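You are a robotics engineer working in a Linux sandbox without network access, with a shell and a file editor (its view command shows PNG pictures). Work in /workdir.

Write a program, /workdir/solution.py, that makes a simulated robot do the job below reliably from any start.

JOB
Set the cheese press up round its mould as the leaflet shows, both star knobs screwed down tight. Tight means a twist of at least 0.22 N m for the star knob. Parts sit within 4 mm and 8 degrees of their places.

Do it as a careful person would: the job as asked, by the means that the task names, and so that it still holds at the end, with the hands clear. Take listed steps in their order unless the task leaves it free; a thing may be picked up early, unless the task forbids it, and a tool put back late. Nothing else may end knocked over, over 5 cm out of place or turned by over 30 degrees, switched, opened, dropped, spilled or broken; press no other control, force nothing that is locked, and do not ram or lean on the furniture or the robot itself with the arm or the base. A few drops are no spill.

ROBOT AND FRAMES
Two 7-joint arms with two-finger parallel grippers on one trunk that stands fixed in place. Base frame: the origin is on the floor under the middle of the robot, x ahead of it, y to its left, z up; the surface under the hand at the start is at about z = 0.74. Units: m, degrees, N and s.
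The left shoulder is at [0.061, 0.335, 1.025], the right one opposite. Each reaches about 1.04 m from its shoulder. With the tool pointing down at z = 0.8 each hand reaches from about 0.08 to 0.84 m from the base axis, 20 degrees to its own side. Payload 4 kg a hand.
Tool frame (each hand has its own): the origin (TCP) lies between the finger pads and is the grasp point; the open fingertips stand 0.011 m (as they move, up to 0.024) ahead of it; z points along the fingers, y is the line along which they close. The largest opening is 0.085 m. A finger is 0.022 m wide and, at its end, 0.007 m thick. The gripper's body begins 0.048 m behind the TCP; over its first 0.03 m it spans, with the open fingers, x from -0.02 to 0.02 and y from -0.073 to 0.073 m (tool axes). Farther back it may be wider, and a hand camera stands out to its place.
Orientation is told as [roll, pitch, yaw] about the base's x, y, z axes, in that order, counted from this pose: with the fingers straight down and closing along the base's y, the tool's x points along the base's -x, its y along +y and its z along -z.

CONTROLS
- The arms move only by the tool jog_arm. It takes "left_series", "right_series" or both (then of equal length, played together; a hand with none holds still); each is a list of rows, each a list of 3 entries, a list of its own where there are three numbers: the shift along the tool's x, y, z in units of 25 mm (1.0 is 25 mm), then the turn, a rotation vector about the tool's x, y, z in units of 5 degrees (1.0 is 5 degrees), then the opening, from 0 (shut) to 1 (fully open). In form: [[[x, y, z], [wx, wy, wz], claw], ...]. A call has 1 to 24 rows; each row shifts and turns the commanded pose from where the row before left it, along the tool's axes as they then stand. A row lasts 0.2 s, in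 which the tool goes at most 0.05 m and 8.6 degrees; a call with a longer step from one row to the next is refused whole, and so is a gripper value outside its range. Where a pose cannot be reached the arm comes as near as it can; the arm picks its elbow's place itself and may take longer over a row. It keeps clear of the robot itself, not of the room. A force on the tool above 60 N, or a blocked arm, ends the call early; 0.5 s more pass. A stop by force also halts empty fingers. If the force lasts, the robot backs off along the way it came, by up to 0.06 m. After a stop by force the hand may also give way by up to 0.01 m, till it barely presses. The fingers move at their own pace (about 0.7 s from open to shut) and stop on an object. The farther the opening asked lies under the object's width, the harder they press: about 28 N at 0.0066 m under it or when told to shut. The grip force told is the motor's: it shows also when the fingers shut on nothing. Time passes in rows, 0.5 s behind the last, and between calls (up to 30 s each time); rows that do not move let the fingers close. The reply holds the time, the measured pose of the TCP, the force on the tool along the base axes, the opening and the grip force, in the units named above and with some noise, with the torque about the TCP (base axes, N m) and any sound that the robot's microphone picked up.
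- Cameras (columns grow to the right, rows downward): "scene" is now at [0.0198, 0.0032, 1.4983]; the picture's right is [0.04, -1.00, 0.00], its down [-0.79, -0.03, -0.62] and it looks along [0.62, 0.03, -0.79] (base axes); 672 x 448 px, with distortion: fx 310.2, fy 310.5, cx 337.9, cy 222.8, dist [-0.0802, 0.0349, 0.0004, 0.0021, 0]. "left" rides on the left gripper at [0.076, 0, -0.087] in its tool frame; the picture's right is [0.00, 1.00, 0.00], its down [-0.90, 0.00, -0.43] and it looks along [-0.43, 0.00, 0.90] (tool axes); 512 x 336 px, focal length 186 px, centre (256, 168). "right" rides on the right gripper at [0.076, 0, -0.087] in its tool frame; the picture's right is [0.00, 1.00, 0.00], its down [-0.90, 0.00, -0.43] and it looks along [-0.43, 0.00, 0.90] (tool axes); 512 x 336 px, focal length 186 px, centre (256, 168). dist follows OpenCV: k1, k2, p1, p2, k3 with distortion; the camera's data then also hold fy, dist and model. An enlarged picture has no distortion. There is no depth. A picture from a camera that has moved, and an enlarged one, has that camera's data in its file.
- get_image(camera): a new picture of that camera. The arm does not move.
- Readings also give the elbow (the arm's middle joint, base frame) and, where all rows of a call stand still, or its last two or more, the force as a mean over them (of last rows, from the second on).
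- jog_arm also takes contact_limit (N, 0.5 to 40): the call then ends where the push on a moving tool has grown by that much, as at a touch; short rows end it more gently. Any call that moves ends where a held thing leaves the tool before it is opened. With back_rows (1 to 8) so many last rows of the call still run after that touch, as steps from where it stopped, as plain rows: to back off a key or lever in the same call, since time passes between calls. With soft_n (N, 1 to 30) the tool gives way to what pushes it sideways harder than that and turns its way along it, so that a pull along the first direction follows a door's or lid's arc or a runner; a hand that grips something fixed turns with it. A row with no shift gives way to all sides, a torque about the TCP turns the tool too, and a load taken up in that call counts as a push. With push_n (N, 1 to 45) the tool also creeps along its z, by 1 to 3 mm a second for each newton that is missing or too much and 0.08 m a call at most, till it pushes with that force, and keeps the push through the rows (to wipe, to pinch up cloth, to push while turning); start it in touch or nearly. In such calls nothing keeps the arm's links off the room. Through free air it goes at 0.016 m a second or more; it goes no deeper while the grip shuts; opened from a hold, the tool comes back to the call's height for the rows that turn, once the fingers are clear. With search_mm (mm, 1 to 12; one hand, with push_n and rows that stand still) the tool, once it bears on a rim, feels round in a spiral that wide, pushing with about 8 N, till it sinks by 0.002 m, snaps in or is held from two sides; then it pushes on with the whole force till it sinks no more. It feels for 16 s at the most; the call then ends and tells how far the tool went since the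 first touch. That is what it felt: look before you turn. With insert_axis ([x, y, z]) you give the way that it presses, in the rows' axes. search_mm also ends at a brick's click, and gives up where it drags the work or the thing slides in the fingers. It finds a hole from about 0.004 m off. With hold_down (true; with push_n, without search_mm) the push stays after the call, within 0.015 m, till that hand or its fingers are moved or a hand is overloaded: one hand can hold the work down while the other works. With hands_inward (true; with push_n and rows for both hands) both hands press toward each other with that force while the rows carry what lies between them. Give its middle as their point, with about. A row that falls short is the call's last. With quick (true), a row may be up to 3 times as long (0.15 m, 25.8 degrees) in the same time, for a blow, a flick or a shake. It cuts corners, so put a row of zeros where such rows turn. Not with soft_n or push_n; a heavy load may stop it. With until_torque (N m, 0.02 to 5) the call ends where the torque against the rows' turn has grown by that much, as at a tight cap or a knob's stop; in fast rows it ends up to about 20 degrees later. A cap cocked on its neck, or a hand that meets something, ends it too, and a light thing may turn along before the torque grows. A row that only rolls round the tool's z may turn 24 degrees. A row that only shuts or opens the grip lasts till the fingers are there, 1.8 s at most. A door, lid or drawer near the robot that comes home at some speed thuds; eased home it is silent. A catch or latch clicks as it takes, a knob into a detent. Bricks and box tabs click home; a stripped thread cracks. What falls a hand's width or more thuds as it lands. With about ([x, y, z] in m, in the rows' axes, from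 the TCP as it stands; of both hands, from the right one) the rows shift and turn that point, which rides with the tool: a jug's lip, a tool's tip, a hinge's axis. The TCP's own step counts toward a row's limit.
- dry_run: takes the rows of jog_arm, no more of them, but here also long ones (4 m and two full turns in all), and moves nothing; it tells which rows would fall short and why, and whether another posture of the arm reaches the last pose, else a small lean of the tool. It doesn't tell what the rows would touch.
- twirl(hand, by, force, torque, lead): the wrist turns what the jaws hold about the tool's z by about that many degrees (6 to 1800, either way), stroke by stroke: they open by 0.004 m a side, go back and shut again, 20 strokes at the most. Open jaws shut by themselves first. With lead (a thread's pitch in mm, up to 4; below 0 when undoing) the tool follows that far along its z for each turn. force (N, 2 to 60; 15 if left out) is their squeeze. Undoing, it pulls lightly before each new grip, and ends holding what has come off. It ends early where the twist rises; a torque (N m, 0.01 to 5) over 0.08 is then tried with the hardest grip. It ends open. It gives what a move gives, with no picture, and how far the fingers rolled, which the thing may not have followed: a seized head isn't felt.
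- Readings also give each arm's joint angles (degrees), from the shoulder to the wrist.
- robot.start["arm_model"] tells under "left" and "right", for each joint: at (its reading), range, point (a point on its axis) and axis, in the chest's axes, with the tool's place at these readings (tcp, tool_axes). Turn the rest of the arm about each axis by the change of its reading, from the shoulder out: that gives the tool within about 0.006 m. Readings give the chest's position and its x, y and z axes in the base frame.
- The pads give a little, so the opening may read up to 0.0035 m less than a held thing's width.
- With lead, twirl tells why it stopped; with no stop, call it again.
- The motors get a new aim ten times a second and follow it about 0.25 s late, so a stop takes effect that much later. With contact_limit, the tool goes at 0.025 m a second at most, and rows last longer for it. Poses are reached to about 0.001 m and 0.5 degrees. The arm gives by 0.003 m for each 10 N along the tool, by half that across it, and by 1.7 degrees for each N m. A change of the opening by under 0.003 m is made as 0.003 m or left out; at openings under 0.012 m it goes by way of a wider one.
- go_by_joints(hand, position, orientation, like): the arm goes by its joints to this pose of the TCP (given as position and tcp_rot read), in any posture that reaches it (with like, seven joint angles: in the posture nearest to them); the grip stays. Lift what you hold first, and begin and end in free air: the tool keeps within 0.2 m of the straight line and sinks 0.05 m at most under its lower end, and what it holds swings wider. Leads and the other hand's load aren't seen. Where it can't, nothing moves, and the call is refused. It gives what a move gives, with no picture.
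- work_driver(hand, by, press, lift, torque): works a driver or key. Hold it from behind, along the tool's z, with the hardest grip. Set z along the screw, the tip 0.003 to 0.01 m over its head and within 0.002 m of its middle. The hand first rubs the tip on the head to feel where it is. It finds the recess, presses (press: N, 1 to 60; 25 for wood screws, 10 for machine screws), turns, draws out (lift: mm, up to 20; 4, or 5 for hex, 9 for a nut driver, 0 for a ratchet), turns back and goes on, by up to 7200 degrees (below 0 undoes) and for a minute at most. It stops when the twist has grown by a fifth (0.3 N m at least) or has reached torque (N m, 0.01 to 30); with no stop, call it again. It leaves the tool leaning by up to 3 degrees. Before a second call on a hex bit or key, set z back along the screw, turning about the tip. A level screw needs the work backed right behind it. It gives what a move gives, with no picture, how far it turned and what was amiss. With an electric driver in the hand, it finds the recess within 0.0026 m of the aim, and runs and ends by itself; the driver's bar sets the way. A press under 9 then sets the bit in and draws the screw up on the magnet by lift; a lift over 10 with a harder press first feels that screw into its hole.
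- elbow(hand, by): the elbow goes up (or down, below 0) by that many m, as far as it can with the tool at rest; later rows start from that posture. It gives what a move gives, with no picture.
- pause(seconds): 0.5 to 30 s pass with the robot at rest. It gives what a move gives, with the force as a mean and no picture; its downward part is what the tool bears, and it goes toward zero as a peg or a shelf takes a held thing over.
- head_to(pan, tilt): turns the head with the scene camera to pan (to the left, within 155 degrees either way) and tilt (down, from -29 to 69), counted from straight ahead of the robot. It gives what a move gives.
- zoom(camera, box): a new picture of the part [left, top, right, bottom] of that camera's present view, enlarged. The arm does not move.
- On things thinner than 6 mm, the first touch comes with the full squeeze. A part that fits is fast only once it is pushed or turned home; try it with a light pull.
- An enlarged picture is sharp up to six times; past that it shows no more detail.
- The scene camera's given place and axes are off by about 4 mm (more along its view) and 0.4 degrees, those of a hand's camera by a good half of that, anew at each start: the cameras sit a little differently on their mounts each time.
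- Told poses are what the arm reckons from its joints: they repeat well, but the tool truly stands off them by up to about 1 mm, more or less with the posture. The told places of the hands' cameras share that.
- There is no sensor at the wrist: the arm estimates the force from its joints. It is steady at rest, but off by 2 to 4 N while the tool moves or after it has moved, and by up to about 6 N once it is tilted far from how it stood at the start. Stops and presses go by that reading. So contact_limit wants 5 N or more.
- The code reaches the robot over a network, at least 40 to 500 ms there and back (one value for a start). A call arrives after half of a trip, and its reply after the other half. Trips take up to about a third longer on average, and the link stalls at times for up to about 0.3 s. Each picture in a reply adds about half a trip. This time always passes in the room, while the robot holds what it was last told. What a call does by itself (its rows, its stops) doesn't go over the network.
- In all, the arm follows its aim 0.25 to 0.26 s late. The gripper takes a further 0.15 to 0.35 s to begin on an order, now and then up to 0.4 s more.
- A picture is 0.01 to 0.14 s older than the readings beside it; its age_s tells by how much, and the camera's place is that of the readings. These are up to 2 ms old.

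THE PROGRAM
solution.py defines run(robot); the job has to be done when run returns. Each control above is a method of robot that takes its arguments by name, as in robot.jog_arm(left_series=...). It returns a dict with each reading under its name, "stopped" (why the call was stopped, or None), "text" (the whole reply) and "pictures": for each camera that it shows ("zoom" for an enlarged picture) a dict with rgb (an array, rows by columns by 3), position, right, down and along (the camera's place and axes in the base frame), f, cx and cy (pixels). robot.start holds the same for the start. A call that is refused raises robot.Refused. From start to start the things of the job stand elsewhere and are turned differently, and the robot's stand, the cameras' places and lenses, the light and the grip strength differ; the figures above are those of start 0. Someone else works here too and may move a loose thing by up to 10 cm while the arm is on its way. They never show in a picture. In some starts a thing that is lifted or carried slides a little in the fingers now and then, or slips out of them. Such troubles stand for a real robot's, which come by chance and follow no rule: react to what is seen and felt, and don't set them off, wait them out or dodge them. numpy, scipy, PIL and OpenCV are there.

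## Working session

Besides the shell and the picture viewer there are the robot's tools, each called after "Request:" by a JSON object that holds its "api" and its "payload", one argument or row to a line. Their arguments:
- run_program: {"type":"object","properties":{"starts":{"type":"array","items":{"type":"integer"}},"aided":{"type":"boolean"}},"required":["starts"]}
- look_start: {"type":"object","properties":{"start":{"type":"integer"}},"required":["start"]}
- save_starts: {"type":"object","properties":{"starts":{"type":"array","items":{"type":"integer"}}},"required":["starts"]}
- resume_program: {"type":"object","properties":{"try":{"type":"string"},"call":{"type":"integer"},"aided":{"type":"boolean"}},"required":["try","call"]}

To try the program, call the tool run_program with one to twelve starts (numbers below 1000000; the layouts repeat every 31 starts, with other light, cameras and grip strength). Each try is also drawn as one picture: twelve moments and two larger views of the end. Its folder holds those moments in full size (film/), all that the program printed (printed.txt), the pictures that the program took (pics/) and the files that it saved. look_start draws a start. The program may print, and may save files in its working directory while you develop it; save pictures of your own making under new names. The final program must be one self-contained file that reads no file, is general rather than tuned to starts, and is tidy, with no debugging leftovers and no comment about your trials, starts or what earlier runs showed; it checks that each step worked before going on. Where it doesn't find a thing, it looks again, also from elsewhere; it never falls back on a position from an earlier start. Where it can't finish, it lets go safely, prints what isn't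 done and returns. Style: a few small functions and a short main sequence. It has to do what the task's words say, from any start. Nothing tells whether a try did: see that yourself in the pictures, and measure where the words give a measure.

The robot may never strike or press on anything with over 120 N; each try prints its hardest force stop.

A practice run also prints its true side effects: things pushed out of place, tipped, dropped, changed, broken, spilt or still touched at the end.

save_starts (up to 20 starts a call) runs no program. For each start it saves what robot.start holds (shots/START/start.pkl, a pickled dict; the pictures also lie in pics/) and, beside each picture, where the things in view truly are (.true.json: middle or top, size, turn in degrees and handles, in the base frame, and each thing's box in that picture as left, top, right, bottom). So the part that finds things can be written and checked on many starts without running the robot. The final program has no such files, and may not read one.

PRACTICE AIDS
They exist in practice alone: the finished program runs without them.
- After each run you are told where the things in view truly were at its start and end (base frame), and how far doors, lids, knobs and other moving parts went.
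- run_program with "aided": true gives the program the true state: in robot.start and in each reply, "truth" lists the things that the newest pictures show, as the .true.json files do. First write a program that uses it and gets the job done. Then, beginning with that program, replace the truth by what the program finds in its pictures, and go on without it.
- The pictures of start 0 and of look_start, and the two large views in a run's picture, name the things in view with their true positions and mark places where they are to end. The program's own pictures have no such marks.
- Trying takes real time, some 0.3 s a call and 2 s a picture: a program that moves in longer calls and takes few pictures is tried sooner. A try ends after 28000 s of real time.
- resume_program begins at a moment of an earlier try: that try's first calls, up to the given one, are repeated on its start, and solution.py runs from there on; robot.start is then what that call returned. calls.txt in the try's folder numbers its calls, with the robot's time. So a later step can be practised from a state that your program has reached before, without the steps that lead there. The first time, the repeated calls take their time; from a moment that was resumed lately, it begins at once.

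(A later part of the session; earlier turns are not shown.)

```bash
cd /workdir/dev; cat c_fit.py d_parts.py e_arm.py
```

```text
# ---------------------------------------------------------------- fitting shapes to pictures

def edge_equations(shape, pose, view, reach):
    """Weighted rows that tie a shift and a turn of the pose to the edges seen within reach mm."""
    points, pixels, normals = view.outline(shape, pose)
    if len(points) == 0:
        return np.zeros((0, 6)), np.zeros(0)
    reach = max(reach * view.scale(points.mean(0)), 1.5)
    offset, clear = view.nearest_edges(pixels, normals, reach)
    depth = apply(inv(view.pose), points)[:, 2:]
    pull = np.c_[normals * view.f, -(normals * (pixels - view.centre)).sum(1)] / depth @ view.pose[:3, :3].T
    rows = np.c_[pull, np.radians(np.cross(points - pose[:3, 3], pull))]
    weight = np.sqrt(clear) / (1 + (2.5 * offset / reach) ** 2) / (reach / 1.5)
    return rows * weight[:, None], offset * weight


def refine(shape, pose, views, stiffness, reaches):
    """Pull the pose onto the edges; the 6x6 stiffness holds it back toward where it began."""
    first = pose
    for reach in reaches:
        moved = difference(pose, first)
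        rows, offsets = zip(*(edge_equations(shape, pose, view, reach) for view in views))
        step = np.linalg.lstsq(np.vstack([*rows, stiffness]), np.concatenate([*offsets, -stiffness @ moved]))[0]
        pose = nudged(pose, step[:3], step[3:])
    return pose


def stiff(shifts, turns, axes=np.eye(3)):
    """Stiffness for the given spreads of shift and turn along the given axes."""
    spreads = np.r_[np.ones(3) * shifts, np.ones(3) * turns]
    return np.kron(np.eye(2), axes.T) / spreads[:, None]


def hits(shape, pose, views):
    """For each of the shape's visible edge points, how well the pictures show it."""
    found = [np.zeros(8)]
    for view in views:
        points, pixels, normals = view.outline(shape, pose)
        if len(points):
            slack = max(.3 * view.scale(points.mean(0)), 1)
            offset, clear = view.nearest_edges(pixels, normals, slack)
            found.append(clear * np.exp(-(offset / slack) ** 2))
    return np.concatenate(found)


def matches(shape, guesses, views, shifts, blur):
    """How well the shape meets the pictures' edges, for each guessed pose moved by each shift."""
    totals, counts = np.zeros((len(guesses), len(shifts))), np.full((len(guesses), 1), 8)
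    for view in views:
        shrink = min(1, 1.2 / (blur * view.scale(guesses[0][:3, 3])))
        lines = cv2.resize(view.lines, None, fx=shrink, fy=shrink, interpolation=cv2.INTER_AREA)
        lines = cv2.GaussianBlur(lines, (0, 0), 1.2) / shrink
        for i, pose in enumerate(guesses):
            points, _, normals = view.outline(shape, pose)
            if len(points):
                some = slice(None, None, 1 + len(points) // 140)
                spots = (view.project(points[some], shifts) + .5) * shrink - .5
                nx, ny = normals[some].T.astype(np.float32)
                found = sample(lines, spots)
                match = found[..., 0] * (nx * nx - ny * ny) + found[..., 1] * (2 * nx * ny)
                totals[i] += np.clip(match, -.1, .3).mean(1) * len(points)
                counts[i] += len(points)
    return totals / counts


def peaks(values, places, apart, count):
    """The indices of the highest values whose places lie so far apart."""
    values = values.copy()
    for _ in range(count):
        best = values.argmax()
        if values[best] > -np.inf:
            yield best
        values[np.linalg.norm(places - places[best], axis=1) < apart] = -np.inf


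def grid(reach, step, axes=np.eye(3)):
    marks = [np.arange(-(r // step), r // step + 1) * step for r in reach]
    return np.stack(np.meshgrid(*marks), -1).reshape(-1, 3) @ axes.T


def locate(shape, guesses, views, shifts, stiffness, blur=1.2, tries=6):
    """The pose near one of the guesses that suits the pictures best, and the share of its edges that they show."""
    found = [(values[i], nudged(pose, shifts[i]))
             for pose, values in zip(guesses, matches(shape, guesses, views, shifts, blur))
             for i in peaks(values, shifts, 3 * blur, 3)]
    starts = [guesses[0], *(pose for _, pose in sorted(found, key=lambda f: -f[0])[:tries])]
    reaches = np.geomspace(2 * max(blur, 1.2), .3, 7)
    poses = [refine(shape, pose, views, stiffness, reaches) for pose in starts]
    best = refine(shape, max(poses, key=lambda pose: hits(shape, pose, views).mean()), views, stiffness, reaches[2:])
    return best, hits(shape, best, views).mean()


# ---------------------------------------------------------------- the parts

TABLE, BOARD, RESTS, ROD_X, ROD_TOP = 740, 750, 758, 82.3, 168
KNOB_SEAT, PITCH, TURNS = 156.5, 1.25, 6

# Redness, blueness, brightness and busyness against the board's grey, in the order of finding.
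TONES = {"mould": (.04, -.09, .33, .03), "follower": (-.37, .32, -.3, .04),
         "tray": (.01, -.02, -.17, .01), "dark bar": (.29, -.22, -.6, .12), "pale bar": (.19, -.34, 0, .12),
         "pusher block": (.37, -.34, -.78, .06), "pin": (.8, -.02, -.9, .18), "knob": (.08, -.18, -.6, .17),
         "spring cup": (.03, -.02, -.94, .18), "spring": (.03, -.03, -.22, .23)}


@dataclass(eq=False)
class Part:
    """Grips are (cost, pose of the fingertips in the part), tilts the ways in which it may rest.
    The part fits the same every spin degrees."""
    name: str
    shape: Shape
    width: float = 0
    grips: list = ()
    tilts: tuple = (0,)
    spin: int = 15
    pose: np.ndarray = None

    def __post_init__(self):
        points = self.shape.edges[:, :3]
        self.height = points[:, 2].max()
        self.radius = np.linalg.norm(points - self.height / 2 * Z, axis=1).max() + 2

    @property
    def middle(self):
        return apply(self.pose, self.height / 2 * Z)

    def distance(self, points):
        return self.shape.distance(apply(inv(self.pose), points))

    def upended(self, pose):
        return pose @ frame((30.1 if self.name == "spring" else self.height) * Z) @ turn(180 * X)

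    def twins(self):
        """The poses in which the part looks as it does now; a spring may be used either way up."""
        return [self.pose, self.upended(self.pose)] if self.name == "spring" else [self.pose]


def pinches(low, shifts=(0,), leans=(0, 12, -12, 22, -22, 33, -33, 45, -45)):
    """Grips from above, leaning about the closing line, with the pads' lowest corner at the given height."""
    grips = []
    for lean, shift in product(leans, shifts):
        side = np.sign(lean) or 1
        corner = frame((side * (11 * (1 - abs(lean) / 45) + shift), 0, low)) @ turn(lean * Y) @ turn(180 * X)
        grips.append((abs(lean) / 15 + abs(shift) / 12, corner @ frame((-side * 11, 0, 0))))
    return grips


def side_pinches(part):
    """Grips across the part's middle, also from its side and from beneath, with which it can be turned over."""
    return [((6 - depth + abs(up)) / 4, frame((part.height / 2 + up) * Z) @ turn(side * lean * Y) @ turn(180 * X) @ frame(depth * Z))
            for side, lean, up, depth in product((1, -1), (45, 68, 90, 112, 135), (0, 3, -3), (6, 2.5))]


def star(depth):
    return lambda a: 1 - depth * (1 - np.cos(6 * a)) / 2


def make_plate(pose=None):
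    return Part("plate", block((-105, -62, 0), (105, 62, 20), 2.3), pose=pose)


def make_base():
    rod = revolved([(0, 26), (3.85, 26), (3.85, 166.7), (3, ROD_TOP), (0, ROD_TOP)])
    ring = revolved([(46.5, 20), (50, 20), (50, 25), (48, 25), (46.5, 23.5)])
    return Part("base", make_plate().shape + ring + rod.placed(frame(ROD_X * X)) + rod.placed(frame(-ROD_X * X)), spin=180)


def make_tray():
    shape = revolved([(0, 0), (44.6, 0), (52, 20), (49.3, 20), (42.4, 4.7), (38.4, 4.7), (38.4, 8.5),
                      (36.8, 8.5), (35.5, 4.7), (0, 4.7)])
    wall = frame((0, 46.4, 9.5)) @ turn(-22 * X)
    grips = [(cost, wall @ grip) for cost, grip in pinches(0, leans=(0, 12, -12, 22, -22))]
    return Part("tray", shape, 3.5, grips, (0, 8))


def make_mould():
    shape = revolved([(0, 0), (35, 0), (35, 50), (32.45, 50), (32.45, 29.3), (0, 29.3)])
    return Part("mould", shape, 70, pinches(27), (0, 12, 90))


def make_follower():
    shape = revolved([(0, 0), (30, 0), (31, 1), (31, 7), (30, 8), (10, 8), (10, 30.6), (8.6, 32), (0, 32)])
    return Part("follower", shape, 20, pinches(15), (0, 14))


def make_pusher():
    shape = revolved([(11.5, 0), (19.4, 0), (20, .6), (20, 33.4), (19.4, 34), (0, 34), (0, 24), (10.5, 24), (10.5, 1)])
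    return Part("pusher block", shape, 40, pinches(16), (0, 14, 28, 90))


def make_bar(name, height, middle):
    holes = [circle(r, z, x) for x, r in ((-ROD_X, 4.78), (0, middle), (ROD_X, 4.78)) for z in (0, height)]
    shape = with_edges(block((-102, -14, 0), (102, 14, height)), *holes)
    return Part(name, shape, 28, pinches(2, (0, 20, -20, 40, -40)), (0, 13, 26), 180)


def make_cup():
    shape = revolved([(4.6, 0), (13.7, 0), (14, .3), (14, 10), (12.5, 10), (11.55, 9), (11.55, 4), (5.4, 4), (4.6, 3.1)])
    return Part("spring cup", shape, 28, pinches(1.7, (0, 3)), (0, 18, 36, 90))


def make_spring():
    return Part("spring", coil(8.83, 2.05, [0, 1, 5, 6], [2.45, 3.2, 26.8, 27.7]), 21.8, pinches(9, (0, 7)), (0, 25, 90))


def make_pin():
    shape = revolved([(0, 0), (2.9, 0), (3.8, .9), (3.8, 63.1), (2.9, 64), (0, 64)])
    bands = [circle(3.8, z + side) for z in (46, 51, 56) for side in (-.8, .8)]
    return Part("pin", with_edges(shape, *bands), 7.6, pinches(42, (0, 12.5)), (0, 90))


def make_knob():
    grip = revolved([(4.28, 6.4), (16.7, 6.4), (18.1, 7.8), (18.1, 17.6), (16.7, 19), (4.28, 19)], star(.145))
    grip.edges = grip.edges[np.hypot(*grip.edges[:, :2].T) > 6]
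    hub = revolved([(4.28, 0), (9, 0), (9, 6.4), (4.28, 6.4)])
    shape = with_edges(grip + hub, circle(9.8, 19, wave=star(.18)), circle(4.28, 19))
    return Part("knob", shape, 33, pinches(6, (0, 3)), (0, 14, 30, 90))


def make_board():
    """The parts board with its rests, pegs and pin holder, and the table under it."""
    shape = block((-390, -150, 0), (390, 150, 10))
    for x, y in product((-55, 55), (62, 112)):
        shape += block((x - 3, y - 18, 10), (x + 3, y + 18, 18))
    for x, y, radius, top in ((-255, 25, 5.5, 20), (255, 25, 5.5, 20), (-190, 5, 11, 24)):
        shape += revolved([(0, 10), (radius, 10), (radius, top), (0, top)]).placed(frame((x, y, 0)))
    return Part("board", shape + Shape(np.zeros((0, 7)), lambda p: p[..., 2]), spin=180)


def make_leaflet():
    return Part("leaflet", block((-210, -6, 0), (210, 6, 325)))


# ---------------------------------------------------------------- the arms

MOUNT = frame((76, 0, -87)) @ turn(-25.4 * Y) @ turn(90 * Z)
UPPER_ARM, FOREARM, WRIST, OPEN = 420.8, 314.4, 309.5, 85


def fingertip(width):
    """How far the fingertips stand ahead of the TCP at that opening."""
    return np.sqrt(57.5 ** 2 - (width / 2 - 5.7) ** 2) - 33


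@cache
def pad():
    """A finger's end, with the middle of its inner tip edge at the origin."""
    a = np.radians(np.arange(0, 91, 15))
    arc = (6.15, -4.8) + 4.8 * np.c_[np.cos(a), np.sin(a)]
    edges = [line((6.15, 0, -4.8), (6.15, 6.65, -4.8), 4.8, .4), line((10.95, 1.55, -37.45), (10.95, 6.65, -37.45), 0, .4)]
    for y in (0, 1.55, 6.65):
        edges.append(line((-6.15, y, 0), (6.15, y, 0), 0, 1))
        for side in (1, -1):
            edges += [path(np.c_[side * arc[:, 0], np.full(len(a), y), arc[:, 1]]),
                      line((side * 10.95, y, -37.45), (side * 10.95, y, -4.8), 0, 1.5)]
    slab, corners = block((-10.95, 0, -37.45), (10.95, 6.65, 0)), block((-10.95, -99, -99), (10.95, 99, 0), 4.8)
    return Shape(np.vstack(edges), lambda p: np.maximum(slab.distance(p), corners.distance(p)))


def pair(shape):
    return shape + shape.placed(frame(axes=np.diag([1., -1, 1])))


@cache
def fingers(width):
    finger = Shape(pad().edges[::3], pad().distance) + block((-9, 6.5, -38), (9, 13, -11)) + block((-20, 0, -58), (20, 33, -38))
    link = block((-21, 7, -90), (21, width / 2 + 36, min(fingertip(width) - 50, -33)))
    return pair(finger.placed(frame((0, width / 2, fingertip(width)))) + link) + block((-24, -10, -90), (24, 10, -57))


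@cache
def gripper(width):
    """The whole hand, with some room to spare round its body and its camera."""
    body = block((-45, -50, -150), (45, 50, -76), 12) + block((-54, -54, -370), (54, 54, -130), 30)
    return fingers(width) + body + block((40, -30, -130), (108, 30, -70), 8)


def camera_pose(picture):
    axes = Rotation.from_matrix(np.transpose([picture[key] for key in ("right", "down", "along")]))
    return frame(np.array(picture["position"]) * 1000, axes.as_matrix())


def zoom(robot, camera, lens, point, radius):
    """An enlarged picture round a point that is given in the camera's axes."""
    size = np.array(lens["rgb"].shape[1::-1])
    scale = lens["f"] / max(point[2], 1)
    half = size * np.clip(radius * scale / size[1], 1 / 12, 1 / 2)
    middle = np.clip(point[:2] * scale + (lens["cx"], lens["cy"]), half, size - half)
    return robot.zoom(camera=camera, box=np.r_[middle - half, middle + half].tolist())["pictures"]["zoom"]


def swing(pose):
    """The turn that leans the tool from pointing straight down."""
    return unit(np.cross(-Z, pose[:3, 2])) * angle(-Z, pose[:3, 2])


def hand_pose(position, lean, twist):
    return frame(position) @ turn(lean) @ turn(twist * Z) @ turn(180 * X)


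class Trouble(Exception):
    """A step did not go as meant."""


class Arm:
    """The pose is where the tool is read to be, the aim where it was last sent.
    The hold is the load's pose in the tool, the source the tool's pose as it took the load.
    Shunned poses are those in which something has gone wrong."""

    def __init__(self, robot, name, side):
        self.robot, self.name, self.side = robot, name, side
        self.shoulder = np.array([61, 335 * side, 1025])
        self.width, self.mount, self.load, self.hold, self.source = OPEN, MOUNT, None, None, None
        self.shunned = []
        self.read(robot.start)
        self.lens = robot.start["pictures"][name]
        self.lens_offset = difference(camera_pose(self.lens), self.pose @ MOUNT)[:3]

    def read(self, reply):
        axes = Rotation.from_euler("xyz", reply[self.name + "_tcp_rot"], degrees=True).as_matrix()
        self.pose = self.aim = frame(np.array(reply[self.name + "_position"]) * 1000, axes) @ turn(180 * Y)
        self.opening = reply[self.name + "_opening"] * 1000
        self.force = np.array(reply[self.name + "_contact_force"])
        self.moment = np.array(reply[self.name + "_moment"])

    def call(self, control, **arguments):
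        try:
            reply = getattr(self.robot, control)(**arguments)
        except self.robot.Refused as refusal:
            raise Trouble(f"the {self.name} arm refused to move: {refusal}")
        self.read(reply)
        dev_call(self, control, arguments, reply)  #DEV
        if self.load and (self.opening < max(self.load.width - 5.5, 1.2) or "left the tool" in str(reply["stopped"])):
            part, self.load = self.load, None
            part.pose = None
            raise Trouble(f"the {part.name} slipped out")
        return reply

    def strain(self, pose):
        """Near zero where the arm is at ease, infinite where it cannot go."""
        wrist = apply(pose, -WRIST * Z) - self.shoulder
        span, along = np.linalg.norm(wrist), unit(wrist)
        if not 310 < span < 724:
            return np.inf
        share = (UPPER_ARM ** 2 - FOREARM ** 2 + span ** 2) / (2 * span)
        elbow = share * along + np.sqrt(UPPER_ARM ** 2 - share ** 2) * unit(Z - along * along[2])
        forearm = (wrist - elbow) @ pose[:3, :3]
        bend, roll, lean = angle(forearm, Z), abs(heading(forearm)), angle(pose[:3, 2], -Z)
        across = -self.side * (wrist[1] + self.shoulder[1])
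        if not 15 < bend < 112 or roll > 155 or lean > 58 or across > 200:
            return np.inf
        excess = np.array([(span - 680) / 20, (380 - span) / 50, (bend - 100) / 8, (35 - bend) / 10,
                           (roll - 110) / 35, (lean - 20) / 25, across / 100])
        alike = sum(np.abs(pose - other)[:3, :3].max() < .4 and np.abs(pose - other)[:2, 3].max() < 60 for other in self.shunned)
        return (np.maximum(excess, 0) ** 2).sum() + 1.5 * alike

    def twist(self, pose):
        """The camera's heading round the tool, counted so that it never passes the wrist's stop."""
        outward = heading(pose[:3, 3] - self.shoulder)
        return outward + (heading((turn(-swing(pose)) @ pose)[:3, 0]) - outward + 180) % 360 - 180

    def route(self, corners, step=30):
        """The poses, one for each row, on straight lines through the corners."""
        poses = []
        for ends in zip(corners, corners[1:]):
            first, last = (np.r_[pose[:3, 3], swing(pose), self.twist(pose)] for pose in ends)
            shift, lean, twist = (np.linalg.norm(change) for change in np.split(last - first, [3, 6]))
            count = int(np.ceil(max(shift / step, (lean + twist) / 8)))
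            poses += [hand_pose(v[:3], v[3:6], v[6]) for v in np.linspace(first, last, count + 1)[1:]]
        return poses

    def follow(self, poses, **options):
        """Play one row for each pose; true if nothing stopped the arm."""
        for some in (poses[i:i + 24] for i in range(0, len(poses), 24)):
            steps = [inv(a) @ b for a, b in zip([self.aim, *some], some)]
            rows = [[(step[:3, 3] / 25).tolist(), (turn_of(step) / 5).tolist(), self.width / OPEN] for step in steps]
            if self.call("jog_arm", **{self.name + "_series": rows}, **options)["stopped"]:
                return False
            error = difference(self.pose, some[-1])
            if np.linalg.norm(error) < 3.5:
                self.aim = nudged(some[-1], error[:3] / 6, error[3:] / 6)
            else: note("    OFF", error)  #DEV
        return True

    def move(self, *corners, step=30, **options):
        return self.follow(self.route([self.aim, *corners], step) + [corners[-1]], **options)

    def grip(self, width):
        self.width = float(np.clip(width, 0, OPEN))
        self.follow([self.aim] * 4)

    def calibrate(self):
        """Find how the camera sits on its mount from the look of the open fingers; true if they were seen."""
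        points = apply(inv(MOUNT), [(0, -45, -3), (0, 45, -3)])
        views = [View(zoom(self.robot, self.name, self.lens, point, 25), MOUNT) for point in points]
        pads = pair(pad().placed(frame((0, 42.65, 10.95))))
        pose, score = locate(pads, [np.eye(4)], views, grid((8, 8, 10), 1), stiff(5, .1), 1)
        note("calibrated", self.name, score, difference(inv(pose) @ MOUNT, MOUNT))  #DEV
        if score > .55:
            self.mount = inv(pose) @ MOUNT
        return score > .55

    def placed(self, picture):
        """The tool's pose as this picture of its camera was taken."""
        return nudged(camera_pose(picture), -self.lens_offset) @ inv(MOUNT)

    def look(self, point, radius):
        picture = zoom(self.robot, self.name, self.lens, apply(inv(self.pose @ self.mount), point), radius)
        tool = self.placed(picture)
        view = View(picture, tool @ self.mount, [fingers(round(self.opening)).placed(tool)])
        view.tool = tool
        view.opening = self.opening  #DEV
        return view
```

```bash
cd /workdir/dev; cat f_plan.py g_find.py z_dev.py
```

```text
# ---------------------------------------------------------------- planning

def gaps(shape, pose, parts):
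    """The room between the shape at that pose and each of the parts near it."""
    found = [99]
    for part in parts:
        into = inv(part.pose) @ pose
        if shape.distance(apply(inv(pose), part.middle)) < part.radius + 20:
            found.append(min(part.shape.distance(apply(into, shape.edges[::2, :3])).min(),
                             shape.distance(apply(inv(into), part.shape.edges[::2, :3])).min()))
    return np.array(found)


def crowding(width, pose, parts):
    room = gaps(gripper(width), pose, parts)
    return np.inf if room.min() < .6 else (np.maximum(1 - room / 10, 0) ** 2).sum() * 2


def backed_off(pose, distance):
    """The tool drawn back upward in the plane of its pads."""
    return nudged(pose, distance * unit(Z - pose[:3, 1] * pose[2, 1]))


def opened(part):
    return min(part.width + 13, OPEN)


def cheapest(options, extra, bound=np.inf):
    """The (cost, choice) with the lowest cost once the costly extra(choice) is added."""
    best = bound, None
    for cost, choice in sorted(options, key=lambda option: option[0]):
        if cost >= best[0]:
            break
        best = min(best, (cost + extra(choice), choice), key=lambda option: option[0])
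    return best


def best_spin(arm, part, pose, grip, rise, others, bound):
    """The cheapest tool pose for this grip on the part at that pose, with room to rise."""
    def extra(tool):
        cost = max(crowding(width, tool, others) for width in (part.width, opened(part)))
        return cost if cost == np.inf else cost + max(crowding(opened(part), backed_off(tool, height), others)
                                                      for height in np.arange(20, rise, 20))

    tools = [pose @ turn(by * Z) @ grip @ frame(-fingertip(part.width) * Z) for by in range(0, 360, part.spin) if bound > 0]
    return cheapest([(arm.strain(tool) + arm.strain(raised(tool, rise)), tool) for tool in tools], extra, bound)


def plan_carry(arms, part, grips, seats, rise, others):
    """The arm, the part's pose and the tool poses that bring it to one of the (cost, seat)s; None if there is no way."""
    best = np.inf, None
    for (cost, grip), arm, pose in product(sorted(grips, key=lambda g: g[0]), arms, part.twins()):
        cost += max(-arm.side * pose[1, 3], 0) / 100 + .5 * (arm is not arms[0])
        taking, take = best_spin(arm, part, pose, grip, 45, others, best[0] - cost)
        for extra, seat in seats if take is not None else ():
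            putting, put = best_spin(arm, part, seat, grip, rise, others, best[0] - cost - taking - extra)
            if put is not None:
                best = cost + taking + putting + extra, (arm, pose, take, put)
    note("plan", part.name, best[0], best[1] and (best[1][0].name, angle(best[1][2][:3, 2], -Z), angle(best[1][3][:3, 2], -Z), best[1][0].twist(best[1][2]), best[1][0].twist(best[1][3])))  #DEV
    return best[1]


def resting_places(arms, part, board, others):
    """The (cost, pose)s in which the part may be set down on the board: upright, or lying so that it is easy to take."""
    spots = apply(board.pose, grid((340, 100, 0), 20) + 10 * Z)
    spots = spots[board.distance(spots + 100 * Z) > 99.9]
    room = np.min([other.distance(spots + 10 * Z) for other in others if other is not board], axis=0)
    places = []
    for arm in arms:
        spot = spots[(np.minimum(room, 90) - np.linalg.norm(spots - (560, 250 * arm.side, BOARD), axis=1) / 8).argmax()]
        if part.name != "pin":
            places.append((0, frame(spot)))
        for way in range(0, 360, 30):
            middle = frame(spot + part.width / 2 * Z) @ turn(way * Z)
            tools = [middle @ turn(45 * Y) @ turn(180 * X) @ turn(flip * Z) @ frame(-45 * Z) for flip in (0, 180)]
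            awkward = min(arm.strain(tool) + 3 * crowding(opened(part), tool, others) for tool in tools)
            places.append((8 + awkward, middle @ turn(90 * Y) @ frame(-part.height / 2 * Z)))
    return sorted((place for place in places if place[0] < np.inf), key=lambda place: place[0])


def swung(tool, pivot, by):
    """The tool turned clockwise about the upright through the pivot."""
    return frame(pivot) @ turn(-by * Z) @ frame(-pivot) @ tool


def plan_strokes(arms, knob, sink, others):
    """The arm, the tool pose that starts each stroke on a knob that will sink so far, and the stroke's angle."""
    pivot, options = knob.pose[:3, 3], []
    for (cost, grip), arm in product(knob.grips, arms):
        first = knob.pose @ grip @ frame(-fingertip(knob.width) * Z)
        tools = [swung(first, pivot, by) for by in range(0, 630, 15)]
        strains = [arm.strain(tool) for tool in tools]
        cost += .5 * (arm is not arms[0])
        options += [(cost + 40 / count + max(strains[i:i + count + 1]), (arm, tools[i:i + count + 1]))
                    for i, count in product(range(24), (2, 6, 10, 14, 18))]

    def extra(choice):
        return max(crowding(opened(knob), raised(tool, -sink), others) for tool in choice[1][::2])

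    cost, choice = cheapest(options, extra)
    if choice is None:
        raise Trouble("no way was found to turn the knob")
    arm, tools = choice
    note("strokes", cost, arm.name, angle(tools[0][:3, 2], -Z), arm.twist(tools[0]), 15 * (len(tools) - 1))  #DEV
    return arm, tools[0], 15 * (len(tools) - 1)


def within_reach(arm, pose):
    wrist = apply(pose, -WRIST * Z) - arm.shoulder
    return nudged(pose, -unit(wrist) * max(np.linalg.norm(wrist) - 723, 0))


def bulk(arm):
    shape = gripper(round(max(arm.width, arm.opening)))
    return shape + arm.load.shape.placed(arm.hold) if arm.load else shape


def rise_clear(arm, others):
    """Draw the hand and its load up out of whatever is round them."""
    height = next((h for h in range(0, 200, 10) if gaps(bulk(arm), raised(arm.aim, h), others).min() > 12), 200)
    if height:
        arm.move(within_reach(arm, raised(arm.aim, height)), step=10)


def travel(arm, goal, others):
    """Go to the goal over the lowest level that is clear of everything, and of any loose part that was moved."""
    shape, ends = bulk(arm), (arm.aim, goal)
    wanted = min(20, *(gaps(shape, end, others).min() - 2 for end in ends))
    lowest = min(end[2, 3] for end in ends)
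    if np.linalg.norm((goal - arm.aim)[:2, 3]) > 80:
        lowest = max(lowest, *(BOARD + 72 + end[2, 3] - apply(end, shape.edges[:, :3])[:, 2].min() for end in ends))
    best = -np.inf, None
    for level in np.arange(lowest, 1150, 25):
        corners = [arm.aim, *(raised(end, max(level - end[2, 3], 0)) for end in ends), goal]
        poses = [within_reach(arm, pose) for pose in arm.route(corners, 25)] + [goal]
        room = min(gaps(shape, pose, others).min() for pose in poses)
        best = max(best, (room, poses), key=lambda option: option[0])
        if room >= wanted:
            break
    if best[0] < wanted: note("    TIGHT travel", best[0], wanted)  #DEV
    if not arm.follow(best[1] + [goal] * 2):
        raise Trouble(f"the {arm.name} arm was stopped on its way")


def viewpoints(arm, part, others, count, apart):
    """Tool poses whose camera sees the part aslant, twisted so far apart from each other."""
    middle, twists = part.middle, []
    outward = unit((middle - arm.shoulder) * (1, 1, 0))
    poses = [hand_pose(middle, lean * np.cross(outward, Z), twist) @ frame(-(part.radius * .7 + back) * Z)
             for lean, twist, back in product((0, 15, 30, 45), range(0, 360, 20), (55, 85, 130))]

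    def sight(pose):
        return (pose @ MOUNT)[:3, 3] - middle

    def hindrance(pose):
        ray = middle + np.linspace(.15, 1, 30)[:, None] * sight(pose)
        if gaps(gripper(OPEN), pose, [part, *others]).min() < 18:
            return np.inf
        return sum(5 for other in others if other.distance(ray).min() < 8)

    for _ in range(count):
        options = [(arm.strain(pose) + abs(arm.twist(pose) - arm.twist(arm.pose)) / 200 + np.linalg.norm(sight(pose)) / 40
                    + angle(pose[:3, 2], -Z) / 50, pose) for pose in poses
                   if 19 < angle(sight(pose), Z) < 55 and all(abs(arm.twist(pose) - twist) > apart for twist in twists)]
        pose = cheapest(options, hindrance)[1]
        if pose is not None:
            twists.append(arm.twist(pose))
            yield pose


# ---------------------------------------------------------------- finding things

def mosaic(robot, camera, lens, f, top):
    """One large view put together from enlarged pieces of the camera's picture, from that slope downward."""
    pieces = [zoom(robot, camera, lens, np.array([x, top + y, 1]), .2) for x, y in product((-.55, 0, .55), (.19, .54))]
    size, centre = (int(1.64 * f), int(.73 * f)), np.array([.82, -top]) * f
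    total = np.full((*size[::-1], 4), 1e-6, np.float32)
    for piece in pieces:
        weight = np.outer(*(np.bartlett(n) for n in piece["rgb"].shape[:2]))[..., None]
        scale = f / piece["f"]
        shift = centre - .5 - scale * (np.array([piece["cx"], piece["cy"]]) - .5)
        total += cv2.warpAffine(np.dstack([piece["rgb"] * weight, weight]), np.c_[scale * np.eye(2), shift], size)
    picture = dict(pieces[0], rgb=(total[..., :3] / total[..., 3:]).astype(np.uint8), f=f, cx=centre[0], cy=centre[1])
    return View(picture, camera_pose(picture), faint=.45)


def grey_on_wood(view, guesses, shifts, rim):
    """The shifted guess whose rim, a function of a margin, best parts grey inside from wood outside."""
    red, _, blue = np.moveaxis(np.log(view.rgb.astype(np.float32) + 8), 2, 0)
    warmth = cv2.GaussianBlur(red - blue, (0, 0), 4)
    values = np.array([[sample(warmth, view.project(apply(pose, rim(margin)), shifts)).mean(1) for pose in guesses]
                       for margin in (7, -7)])
    i, j = np.unravel_index((values[0] - values[1]).argmax(), values.shape[1:])
    return nudged(guesses[i], shifts[j]), values[0, i, j] - values[1, i, j]


def polyline(*corners):
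    return np.vstack([np.linspace(a, b, 16) for a, b in zip(corners, corners[1:])])


def find_board(view):
    """The board's pose as this view has it, and how clearly it shows."""
    def rim(margin):
        corners = (1, 1), (1, -1), (-1, -1), (-1, 1), (1, 1)
        return polyline(*(((390 + margin) * x, (150 + margin) * y, 10) for x, y in corners))

    guesses = [frame((610, 0, TABLE)) @ turn(yaw * Z) for yaw in range(80, 101)]
    pose, contrast = grey_on_wood(view, guesses, grid((180, 240, 0), 4), rim)
    return refine(make_board().shape, pose, [view], stiff(3, .3), (5, 4, 3, 2, 2, 1.5)), contrast


def find_leaflet(view, board):
    def rim(margin):
        return polyline(*(((210 + margin) * x, 0, z) for x, z in ((1, 90), (1, -margin), (-1, -margin), (-1, 90))))

    guesses = [board.pose @ frame((0, -190, 0)) @ turn(yaw * Z) @ turn(20 * X) for yaw in range(-10, 11, 2)]
    return grey_on_wood(view, guesses, grid((60, 180, 0), 4), rim)[0]


def tones(view, board):
    """Each pixel's redness, blueness, brightness and busyness against the board's grey."""
    logs = np.log(view.rgb.astype(np.float32) + 8)
    greys = sample(logs, view.project(apply(board.pose, grid((370, 130, 0), 10) + 10 * Z))[:, None])[:, 0]
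    r, g, b = np.moveaxis(logs - np.median(greys[greys.min(1) > 2.5], axis=0), 2, 0)
    return np.dstack([r - g, b - g, g, np.abs(g - cv2.GaussianBlur(g, (0, 0), 2))])


def attitudes(part, pose, tilts):
    """The part turned about its middle by each of the tilts, toward every side that it can lean to."""
    upright, bar = frame(apply(pose, part.height / 2 * Z)) @ turn(heading(pose[:3, 0]) * Z), part.spin == 180
    spins = sorted(range(-12, 13, 2), key=abs) if bar else {"knob": (0, 20, 40), "spring": (0, 120, 240)}.get(part.name, (0,))
    poses = []
    for tilt, spin in product(tilts, spins):
        for way in range(0, 360, 360 if tilt % 180 == 0 else 180 if bar else 60 if tilt < 20 else 30):
            leaning = turn(way * Z) @ turn(tilt * X) @ turn(-way * Z)
            poses.append(upright @ (turn(spin * Z) @ leaning if bar else leaning @ turn(spin * Z)) @ frame(-part.height / 2 * Z))
    return poses


def set_down(part, pose, view, board):
    """The pose moved along the line of sight until the part is down on the table, the board or a bar's rests."""
    points = apply(pose, part.shape.edges[:, :3])
    under = np.full(len(points), TABLE)
    for z in (BOARD, RESTS) if part.spin == 180 else (BOARD,):
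        under[board.distance(points * (1, 1, 0) + (z - 1) * Z) < 0] = z
    sight = apply(pose, part.height / 2 * Z) - view.pose[:3, 3]
    return nudged(pose, sight * (under - points[:, 2]).max() / sight[2])


def likely_places(part, view, board, known, step):
    """The places on the table whose colour may be the part's and that no known part takes up, with their likeness."""
    places = apply(board.pose, grid((550, 255, 0), step) + (0, -30, 10 + min(part.height / 2, 20)))
    spots = view.project(places)[:, None]
    spread = min(part.width or 28, 28) / 4 * view.scale(view.on_level(view.centre, BOARD))
    free = np.ones(view.rgb.shape[:2], np.uint8)
    for other in known:
        corners = view.project(apply(other.pose, other.shape.edges[:, :3])).clip(-9999, 9999)
        hull = cv2.convexHull(corners.astype(np.int32))
        cv2.polylines(cv2.fillConvexPoly(free, hull, 0), [hull], True, 0, int(2 * spread) + 1)
    likeness = sample(free, spots)[:, 0].astype(float)
    if part.name in TONES:
        seen = sample(cv2.GaussianBlur(tones(view, board), (0, 0), spread), spots)[:, 0]
        likeness *= np.exp(-(((seen - TONES[part.name]) / (.2, .25, .65, .13)) ** 2).sum(1))
    return places[likeness > .12], likeness[likeness > .12]


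def sightings(part, view, board, known):
    """The (score, pose) of each likeness of the part in this view."""
    step, bar = max(2, part.radius / 20), part.spin == 180
    places, likeness = likely_places(part, view, board, known, step)
    if len(places) == 0:
        return
    anchor = frame(view.on_level(view.centre, BOARD), board.pose[:3, :3])
    shifts = (places - anchor[:3, 3]) * (1, 1, 0)
    guesses = [anchor @ turn(yaw * Z) for yaw in (range(-90, 90, 5) if bar else (0, 20, 40))]
    guesses += [set_down(part, pose, view, board) for pose in attitudes(part, anchor, {90} & {*part.tilts})]
    values = matches(part.shape, guesses, [view], shifts, step * .8)
    for i in peaks(values.max(0) + .12 * likeness, shifts, min(part.radius, 30), 4):
        guess = nudged(guesses[values[:, i].argmax()], shifts[i])
        near = grid((75, 18, 0) if bar else (10, 12, 0), 1.5, turn(heading(guess[:3, 0]) * Z)[:3, :3])
        for tilt in (tilt for tilt in part.tilts if tilt <= 90):
            poses = [set_down(part, pose, view, board) for pose in attitudes(part, guess, [tilt])]
            pose, score = locate(part.shape, poses, [view], near, stiff((9, 9, 2), 3), 1.5, 2)
            yield score - min(tilt, 45) / 600 + .4 * likeness[i] + values[:, i].max(), pose


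def identify(part, views):
    """The part's pose, whichever way up it rests, and the share of its edges that the close views show."""
    def evidence(fit):
        seen = hits(part.shape, fit[0], views)
        return (seen - .24).sum() - .02 * len(seen) * angle(fit[0][:3, 2], Z) / 90

    pose = max((locate(part.shape, attitudes(part, part.pose, [tilt]), views, grid((15, 12, 9), 1.5), stiff(10, 8), 1.5, 3)
                for tilt in part.tilts), key=evidence)[0]
    spins = {"knob": range(0, 60, 12), "spring": range(0, 360, 30)}.get(part.name, [0])
    ends = [pose, part.upended(pose)] if 90 in part.tilts and part.name != "spring" else [pose]
    fits = [locate(part.shape, [end @ turn(spin * Z) for spin in spins], views, grid((2, 2, 8), .7, end[:3, :3]),
                   stiff(10, (10, 10, 5)), .8) for end in ends]
    note("  ends", [(round(float(angle(f[0][:3, 2], Z))), round(float(f[1]), 2), round(float(evidence(f)))) for f in fits])  #DEV
    return max(fits, key=evidence)


import pickle, time  #DEV
DEV = dict(t0=time.time(), n=0, sim=0, shots=[], truth=None, verbose=False)
np.set_printoptions(precision=2, suppress=True, linewidth=170)


def fmt(x):
    if isinstance(x, (float, np.floating)): return f"{x:.2f}"
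    if isinstance(x, tuple): return "(" + " ".join(fmt(y) for y in x) + ")"
    return str(x)


def note(*a):
    line = f"[{DEV['sim']:.0f} r{time.time() - DEV['t0']:.0f} c{time.process_time():.0f}] " + " ".join(fmt(x) for x in a)
    open("log.txt", "a").write(line + "\n")


def dev_call(arm, control, arguments, reply):
    DEV["sim"] = reply["time_s"]
    extra = [l for l in reply["text"].split("\n") if "sound" in l or "crack" in l or "thud" in l or "click" in l]
    if extra: note("  SOUND", extra)
    if reply["stopped"]: note("  STOP", arm.name, control, reply["stopped"][:95], arm.pose[:3, 3], arm.force)
    elif DEV["verbose"]: note("  ", arm.name, control, arm.pose[:3, 3], arm.force, arm.moment, arm.opening)


def dev_shot(tag, views, fits, k=2):
    """fits: list of (shape, pose)"""
    for view in views:
        im = cv2.resize(view.rgb, None, fx=k, fy=k, interpolation=cv2.INTER_CUBIC)
        for (shape, pose), col in zip(fits, [(0, 255, 0), (255, 0, 255), (0, 255, 255), (255, 255, 0)] * 9):
            for u in view.outline(shape, pose)[1]:
                cv2.circle(im, tuple(np.round((u + .5) * k - .5).astype(int).tolist()), 1, col, -1)
        DEV["n"] += 1
        cv2.imwrite(f"v{DEV['n']:03d}_{tag.replace(' ', '_')}.jpg", im[:, :, ::-1], [cv2.IMWRITE_JPEG_QUALITY, 88])
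        with open("views.pkl", "ab") as f:
            pickle.dump(dict(n=DEV["n"], tag=tag, png=cv2.imencode(".png", view.rgb)[1], f=view.f, cx=view.centre[0] + .5, cy=view.centre[1] + .5,
                             pose=view.pose, tool=getattr(view, "tool", None), fits=[p for _, p in fits], opening=getattr(view, "opening", None)), f)


def dev_truth(bench, arm):
    T = bench.robot.get_image(camera=arm.name).get("truth") if bench.robot.start.get("truth") else []
    note("   truth", [(t["name"][-4:], t["centre"], t["yaw"], t.get("tilt")) for t in T if "knob" in t["name"] and t["centre"][2] > .85 or "base" in t["name"]])
```

```bash
cd /workdir/dev; sed -n 1,330p h_job.py
```

```text
# ---------------------------------------------------------------- the bench

@dataclass
class Step:
    """The part goes at x along the host, z above the base's underside, through a mouth at that height."""
    part: Part
    host: Part
    x: float
    z: float
    mouth: float
    reached: bool = False

    def seat(self, base):
        x, y, _ = apply(self.host.pose, self.x * X)
        return frame((x, y, base.pose[2, 3] + self.z)) @ turn(heading(base.pose[:3, 0]) * Z)


class Bench:
    """The robot and all that it knows of the things on the table. Blanks are places where a part was sought in vain."""

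    def __init__(self, robot):
        self.robot = robot
        self.arms = [Arm(robot, "left", 1), Arm(robot, "right", -1)]
        self.board, self.leaflet, self.base = make_board(), make_leaflet(), make_base()
        base, tray, mould, follower = self.base, make_tray(), make_mould(), make_follower()
        pale, rods = make_bar("pale bar", 14, 4.37), (ROD_X, -ROD_X)
        self.steps = [Step(tray, base, 0, 20, 25),
                      Step(mould, tray, 0, 24.8, 28.5),
                      Step(follower, mould, 0, 54.3, 74.8),
                      Step(make_pusher(), follower, 0, 62.5, 86.3),
                      Step(pale, base, 0, 96.5, ROD_TOP),
                      *(Step(make_cup(), base, x, 110.5, ROD_TOP) for x in rods),
                      *(Step(make_spring(), base, x, 114.5, ROD_TOP) for x in rods),
                      Step(make_pin(), pale, 0, 100.5, 110.5),
                      Step(make_bar("dark bar", 12, 5), base, 0, 144.5, ROD_TOP),
                      *(Step(make_knob(), base, x, KNOB_SEAT + PITCH * TURNS, ROD_TOP) for x in rods)]
        self.things = [self.board, self.leaflet, base, *(step.part for step in self.steps)]
        self.seated, self.blanks, self.working, self.head_fix = [], [], None, np.eye(4)

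    def others(self, *skipped):
        return [thing for thing in self.things if thing.pose is not None and thing not in skipped]

    def loose(self):
        return [step.part for step in self.steps if step.part not in self.seated]

    def use(self, arm):
        """Send the arm that worked last out of the way, unless it is this one."""
        if self.working not in (arm, None):
            travel(self.working, parked(self.working), self.others(self.working.load))
        self.working = arm
        self.arms.sort(key=lambda other: other is not arm)

    def shift(self, things, change):
        for thing in things:
            thing.pose = change @ thing.pose

    def shift_base(self, pose):
        self.shift([self.base, *self.seated], pose @ inv(self.base.pose))

    def look(self, part, point=None, radius=None):
        """The working hand's close view of the part, or of a point in its axes."""
        point = part.middle if point is None else apply(part.pose, point)
        return self.working.look(point, radius or part.radius * .8 + 22).past(self.others(part, self.board), part)

    def look_at_base(self):
        return self.look(self.base, 30 * Z, 130)


def parked(arm):
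    return hand_pose((300, 600 * arm.side, 1050), (0, 0, 0), -60 * arm.side)


def level(pose, z):
    return frame((*pose[:2, 3], z)) @ turn(heading(pose[:3, 0]) * Z)


def persist(bench, action, failure):
    """Call the action with the number of the attempt until it gets through."""
    bench.blanks = []
    for arm in bench.arms:
        arm.shunned = []
    for attempt in range(9):
        try:
            return action(attempt)
        except Trouble as trouble:
            print(f"Trying again: {trouble}.")
            note("TROUBLE", trouble)  #DEV
            bench.arms[0].shunned.append(bench.arms[0].pose)
    raise Trouble(failure)


# ---------------------------------------------------------------- looking

def overview(bench):
    """What the head sees, with both arms out of its way."""
    bench.use(None)
    view = mosaic(bench.robot, "scene", bench.robot.start["pictures"]["scene"], 1100, -.32)
    view.pose = bench.head_fix @ view.pose
    return view


def side_views(bench):
    """What the hands see from high over their ends of the board."""
    for arm, along in product(list(bench.arms), (330, 90)):
        bench.use(arm)
        over = apply(bench.board.pose, (along * arm.side, 40, 330))
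        travel(arm, within_reach(arm, hand_pose(over, (0, 0, 0), 90 * arm.side)), bench.others())
        view = mosaic(bench.robot, arm.name, arm.lens, 550, -.66)
        view.pose = arm.pose @ arm.mount
        yield view


def best_sighting(bench, part, views, known):
    """The part's likeliest pose in these views, or None."""
    def worth(sighting):
        middle = apply(sighting[1], part.height / 2 * Z)
        return sighting[0] - sum(.3 for name, blank in bench.blanks if name == part.name and np.linalg.norm(middle - blank) < 20)

    found = [sighting for view in views for sighting in sightings(part, view, bench.board, known)]
    if found: note("  survey", part.name, [(round(float(worth(f)), 2), apply(f[1], part.height / 2 * Z).round().tolist(), round(float(angle(f[1][:3, 2], Z)))) for f in [max(found, key=worth)]])  #DEV
    return max(found, key=worth)[1] if found else None


def survey(bench, views, names, known):
    """Find the loose parts with these names; of two alike, the left one is used first."""
    known = [bench.leaflet, *bench.seated, *known]
    for name in names:
        parts = [part for part in bench.loose() if part.name == name]
        for part in parts:
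            part.pose = best_sighting(bench, part, views, known)
            known += [part] * (part.pose is not None)
        poses = sorted((part.pose for part in parts if part.pose is not None), key=lambda pose: -pose[1, 3])
        for part, pose in zip_longest(parts, poses):
            part.pose = pose
    dev_shot("survey", views, [(thing.shape, thing.pose) for thing in bench.others()], 1)  #DEV


def go_round(bench, part, count):
    """Bring the nearer hand to one viewpoint after another round the part, and yield the number of each."""
    arm = min(bench.arms, key=lambda arm: np.linalg.norm(part.middle - arm.shoulder) - 60 * (arm is bench.working))
    bench.use(arm)
    number = 0
    for number, pose in enumerate(viewpoints(arm, part, bench.others(part), count, 75), 1):
        travel(arm, pose, bench.others())
        yield number
    if not number:
        raise Trouble(f"the {part.name} is out of reach")


def follow_base(bench, views, reach=8, pivot=None, swings=(0, -3, 3, -6, 6)):
    """Find the base, and all that is on it, near where it was; gives the angle by which it has turned clockwise."""
    base = bench.base
    guesses = [swung(base.pose, base.middle if pivot is None else pivot, by) for by in swings]
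    pose, score = locate(base.shape, guesses, views, grid((reach, reach, 0), 1), stiff((5, 5, .02), (.01, .01, 1)), tries=4)
    note("  base", score, difference(pose, base.pose))  #DEV
    dev_shot("base", views, [(base.shape, pose)])  #DEV
    if score < .24:
        raise Trouble("the base is not where it was")
    turned = -difference(pose, base.pose)[5]
    bench.shift_base(level(pose, BOARD))
    return turned


def measure_base(bench):
    follow_base(bench, [bench.look_at_base() for _ in go_round(bench, bench.base, 2)], 20)


def sight_base(bench, view):
    pose = best_sighting(bench, bench.base, [view], [bench.leaflet])
    if pose is None:
        raise Trouble("the base is not to be seen")
    return level(pose, BOARD)


def bedded(pose):
    """The pose set exactly flat on the table, the board or the board's rests, if it nearly is."""
    for z in (TABLE, BOARD, RESTS):
        if abs(pose[2, 3] - z) < 2.5 and angle(pose[:3, 2], Z) < 2.5:
            return level(pose, z)
    return pose


def inspect(bench, part):
    """Measure a part from close by, from two sides, or more if in doubt. A part on the press is measured with the base."""
    if part.pose is None:
        raise Trouble(f"the {part.name} is not to be seen")
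    on_press = (np.abs(apply(inv(bench.base.pose), part.middle))[:2] < (100, 45)).all()
    views, wide, score = [], [], 0
    for number in go_round(bench, part, 4):
        views.append(bench.look(part))
        wide += [bench.look_at_base()] if on_press else []
        if number > 1:
            pose, score = identify(part, views)
            if score < .2 or score > .4 and (number > 2 or angle(pose[:3, 2], Z) < 45):
                break
    if len(views) == 1:
        pose, score = identify(part, views)
    note("inspect", part.name, score, len(views), pose[:3, 3], angle(pose[:3, 2], Z), apply(pose, part.height / 2 * Z) - part.middle)  #DEV
    dev_shot("see " + part.name, views, [(part.shape, pose)])  #DEV
    if on_press:
        follow_base(bench, wide)
    if score < .33:
        bench.blanks.append((part.name, part.middle))
        part.pose = None
        raise Trouble(f"the {part.name} is not where it was expected")
    part.pose = bedded(pose)
    for other in bench.loose():
        if other in bench.others(part) and np.linalg.norm(other.middle - part.middle) < 14:
            other.pose = None


def unfold(arm, attempt):
    """Bring the arm into its working posture, and make sure of its camera."""
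    calibrated = arm.calibrate()
    arm.move(nudged(arm.aim, (0, 50 * arm.side * (attempt > 0), max(1080 - arm.aim[2, 3], 0))))
    arm.call("go_by_joints", hand=arm.name, position=[.3, .6 * arm.side, 1.05], orientation=[0, 0, 90 * arm.side],
             like=[-40, 35, -35, 95, 20, 60, 90])
    if not (calibrated or arm.calibrate()):
        raise Trouble(f"the {arm.name} camera does not show its fingers")


def find_all(bench, attempt):
    """Find the board and the base, set the head's view true by them, and find the parts."""
    bench.robot.head_to(pan=(0, 6, -6)[attempt % 3], tilt=50 - 4 * (attempt // 3))
    bench.head_fix = np.eye(4)
    view = overview(bench)
    seen, contrast = find_board(view)
    if contrast < .15:
        raise Trouble("the parts board is not to be seen")
    bench.board.pose = level(seen, TABLE)
    raw, view.pose = view.pose, bench.board.pose @ inv(seen) @ view.pose
    bench.leaflet.pose = find_leaflet(view, bench.board)
    bench.base.pose = sighted = sight_base(bench, view)
    measure_base(bench)
    bench.shift([view, bench.board, bench.leaflet], frame((bench.base.pose - sighted)[:3, 3]))
    bench.head_fix = view.pose @ inv(raw)
    note("board", contrast, bench.board.pose[:3, 3], heading(bench.board.pose[:3, 0]), bench.leaflet.pose[:3, 3], bench.base.pose[:3, 3])  #DEV
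    survey(bench, [view], TONES, [make_plate(bench.base.pose)])


def find_again(bench, step, attempt):
    """After a trouble, find the base anew, and look for the part by turns on its seat and all over the table."""
    part = step.part
    if step.reached and part.pose is None:
        part.pose = step.seat(bench.base)
    try:
        measure_base(bench)
    except Trouble:
        bench.shift_base(sight_base(bench, overview(bench)))
        measure_base(bench)
    if not (step.reached and attempt % 2):
        survey(bench, [overview(bench)], TONES, [make_plate(bench.base.pose)])
        if part.pose is None or bench.blanks and attempt % 4 in (0, 3):
            survey(bench, list(side_views(bench)), [part.name], [])


# ---------------------------------------------------------------- carrying

def take(bench, arm, part, tool):
    bench.use(arm)
    arm.width = opened(part)
    travel(arm, backed_off(tool, 35), bench.others())
    view = bench.look(part)
    pose, score = locate(part.shape, [part.pose], [view], grid((3, 3, 0), .7), stiff(1, .5))
    note("check", part.name, score, difference(pose, part.pose))  #DEV
    dev_shot("check " + part.name, [view], [(part.shape, pose)])  #DEV
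    if score < .22:
        part.pose = None
        raise Trouble(f"the {part.name} is no longer there")
    if not arm.move(tool, step=5, contact_limit=8):
        raise Trouble(f"the fingers met something beside the {part.name}")
    arm.grip(part.width - 8)
    note("grip", part.name, arm.opening, arm.force, difference(arm.pose, tool))  #DEV
    if not max(part.width - 4, 1.2) < arm.opening < part.width + 5:
        raise Trouble(f"the fingers missed the {part.name}")
    arm.load, arm.hold, arm.source = part, inv(tool) @ part.pose, tool
    rise_clear(arm, bench.others(part))


def measure_load(arm, doubt):
    """Find how the part sits between the fingers. One view tells little of depth, so that is kept unless it has slid."""
    part, pinch = arm.load, frame((fingertip(arm.load.width) - 7) * Z)
    part.pose = arm.pose @ arm.hold
    spots = [(part.middle, part.radius + 9)]
    if part.spin == 180:
        spots = [(apply(part.pose, (x, 0, 10)), 32) for x in (0, 80 * np.sign(arm.hold[0, 0]))]
    views = [arm.look(*spot) for spot in spots]
    held = views[0].tool @ pinch
    shape, axes = part.shape.placed(inv(pinch) @ arm.hold), held[:3, :3]
    if part.name == "tray":
        droops, play, spreads = (0, -2, 2, 4), 2, ((1, 3, .1), (3, 1, 1))
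    else:
        droops, play, spreads = (0,), 0, ((1, .05, .03), (.2, .3 if part.spin < 180 else 2, .5))
    sight = (held @ turn(-38 * Y))[:3, :3]
    steady = locate(shape, [held @ turn(x * X) for x in droops], views, grid((2, play, 0), .5, sight), stiff(*spreads, sight), .8)
    guesses = [held @ turn((x, y, 0)) for x, y in product(droops, (0, -4, 4, -8, 8, -13, 13, -18, 18))]
    slid = locate(shape, guesses, views, grid((8, play, 12), .7, axes), stiff((1, play + .1, .5), (play + .7, 2, .7), axes), .8, 8)
    pose, score = slid if slid[1] > steady[1] + (0 if doubt else .07) else steady
    note("held", part.name, "SLID" if pose is slid[0] else "steady", [(round(float(s), 2), difference(inv(held) @ p, np.eye(4)).round(1).tolist()) for p, s in (steady, slid)], arm.opening)  #DEV
    dev_shot("held " + part.name, views, [(shape, pose)])  #DEV
    if score < .27:
        raise Trouble(f"the {part.name} has shifted in the fingers")
    arm.hold = inv(views[0].tool) @ pose @ inv(pinch) @ arm.hold
    part.pose = views[0].tool @ arm.hold


def measure_seat(bench, step):
    """Find the place that the held part is to go to."""
    host, views = step.host, [bench.look_at_base()]
    if step.mouth == ROD_TOP:
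        near = ROD_X * np.sign(apply(inv(host.pose) @ bench.working.pose, 76 * X)[0])
        views.append(bench.look(host, (step.x or near, 0, ROD_TOP - 10), 26))
    follow_base(bench, views)
    if host is not bench.base:
        views = [bench.look(host, min(host.height, 20) * Z, max(1.3 * step.part.radius, 36))]
        pose, score = locate(host.shape, [host.pose], views, grid((3, 3, 0), .6), stiff((2, 2, .02), .01))
        note("host", host.name, score, difference(pose, host.pose), apply(inv(bench.base.pose), pose[:3, 3]))  #DEV
        dev_shot("host " + host.name, views, [(host.shape, pose)])  #DEV
        host.pose = pose if score > .3 else host.pose
    return step.seat(bench.base)


def aimed(arm, tool, seat):
    """The tool pose near this one that puts the load exactly on the seat."""
    held = tool @ arm.hold
    tool = turn(unit(np.cross(held[:3, 2], seat[:3, 2])) * angle(held[:3, 2], seat[:3, 2])) @ tool
    if arm.load.spin == 180:
        tool = turn(((heading(seat[:3, 0]) - heading((tool @ arm.hold)[:3, 0]) + 90) % 180 - 90) * Z) @ tool
```

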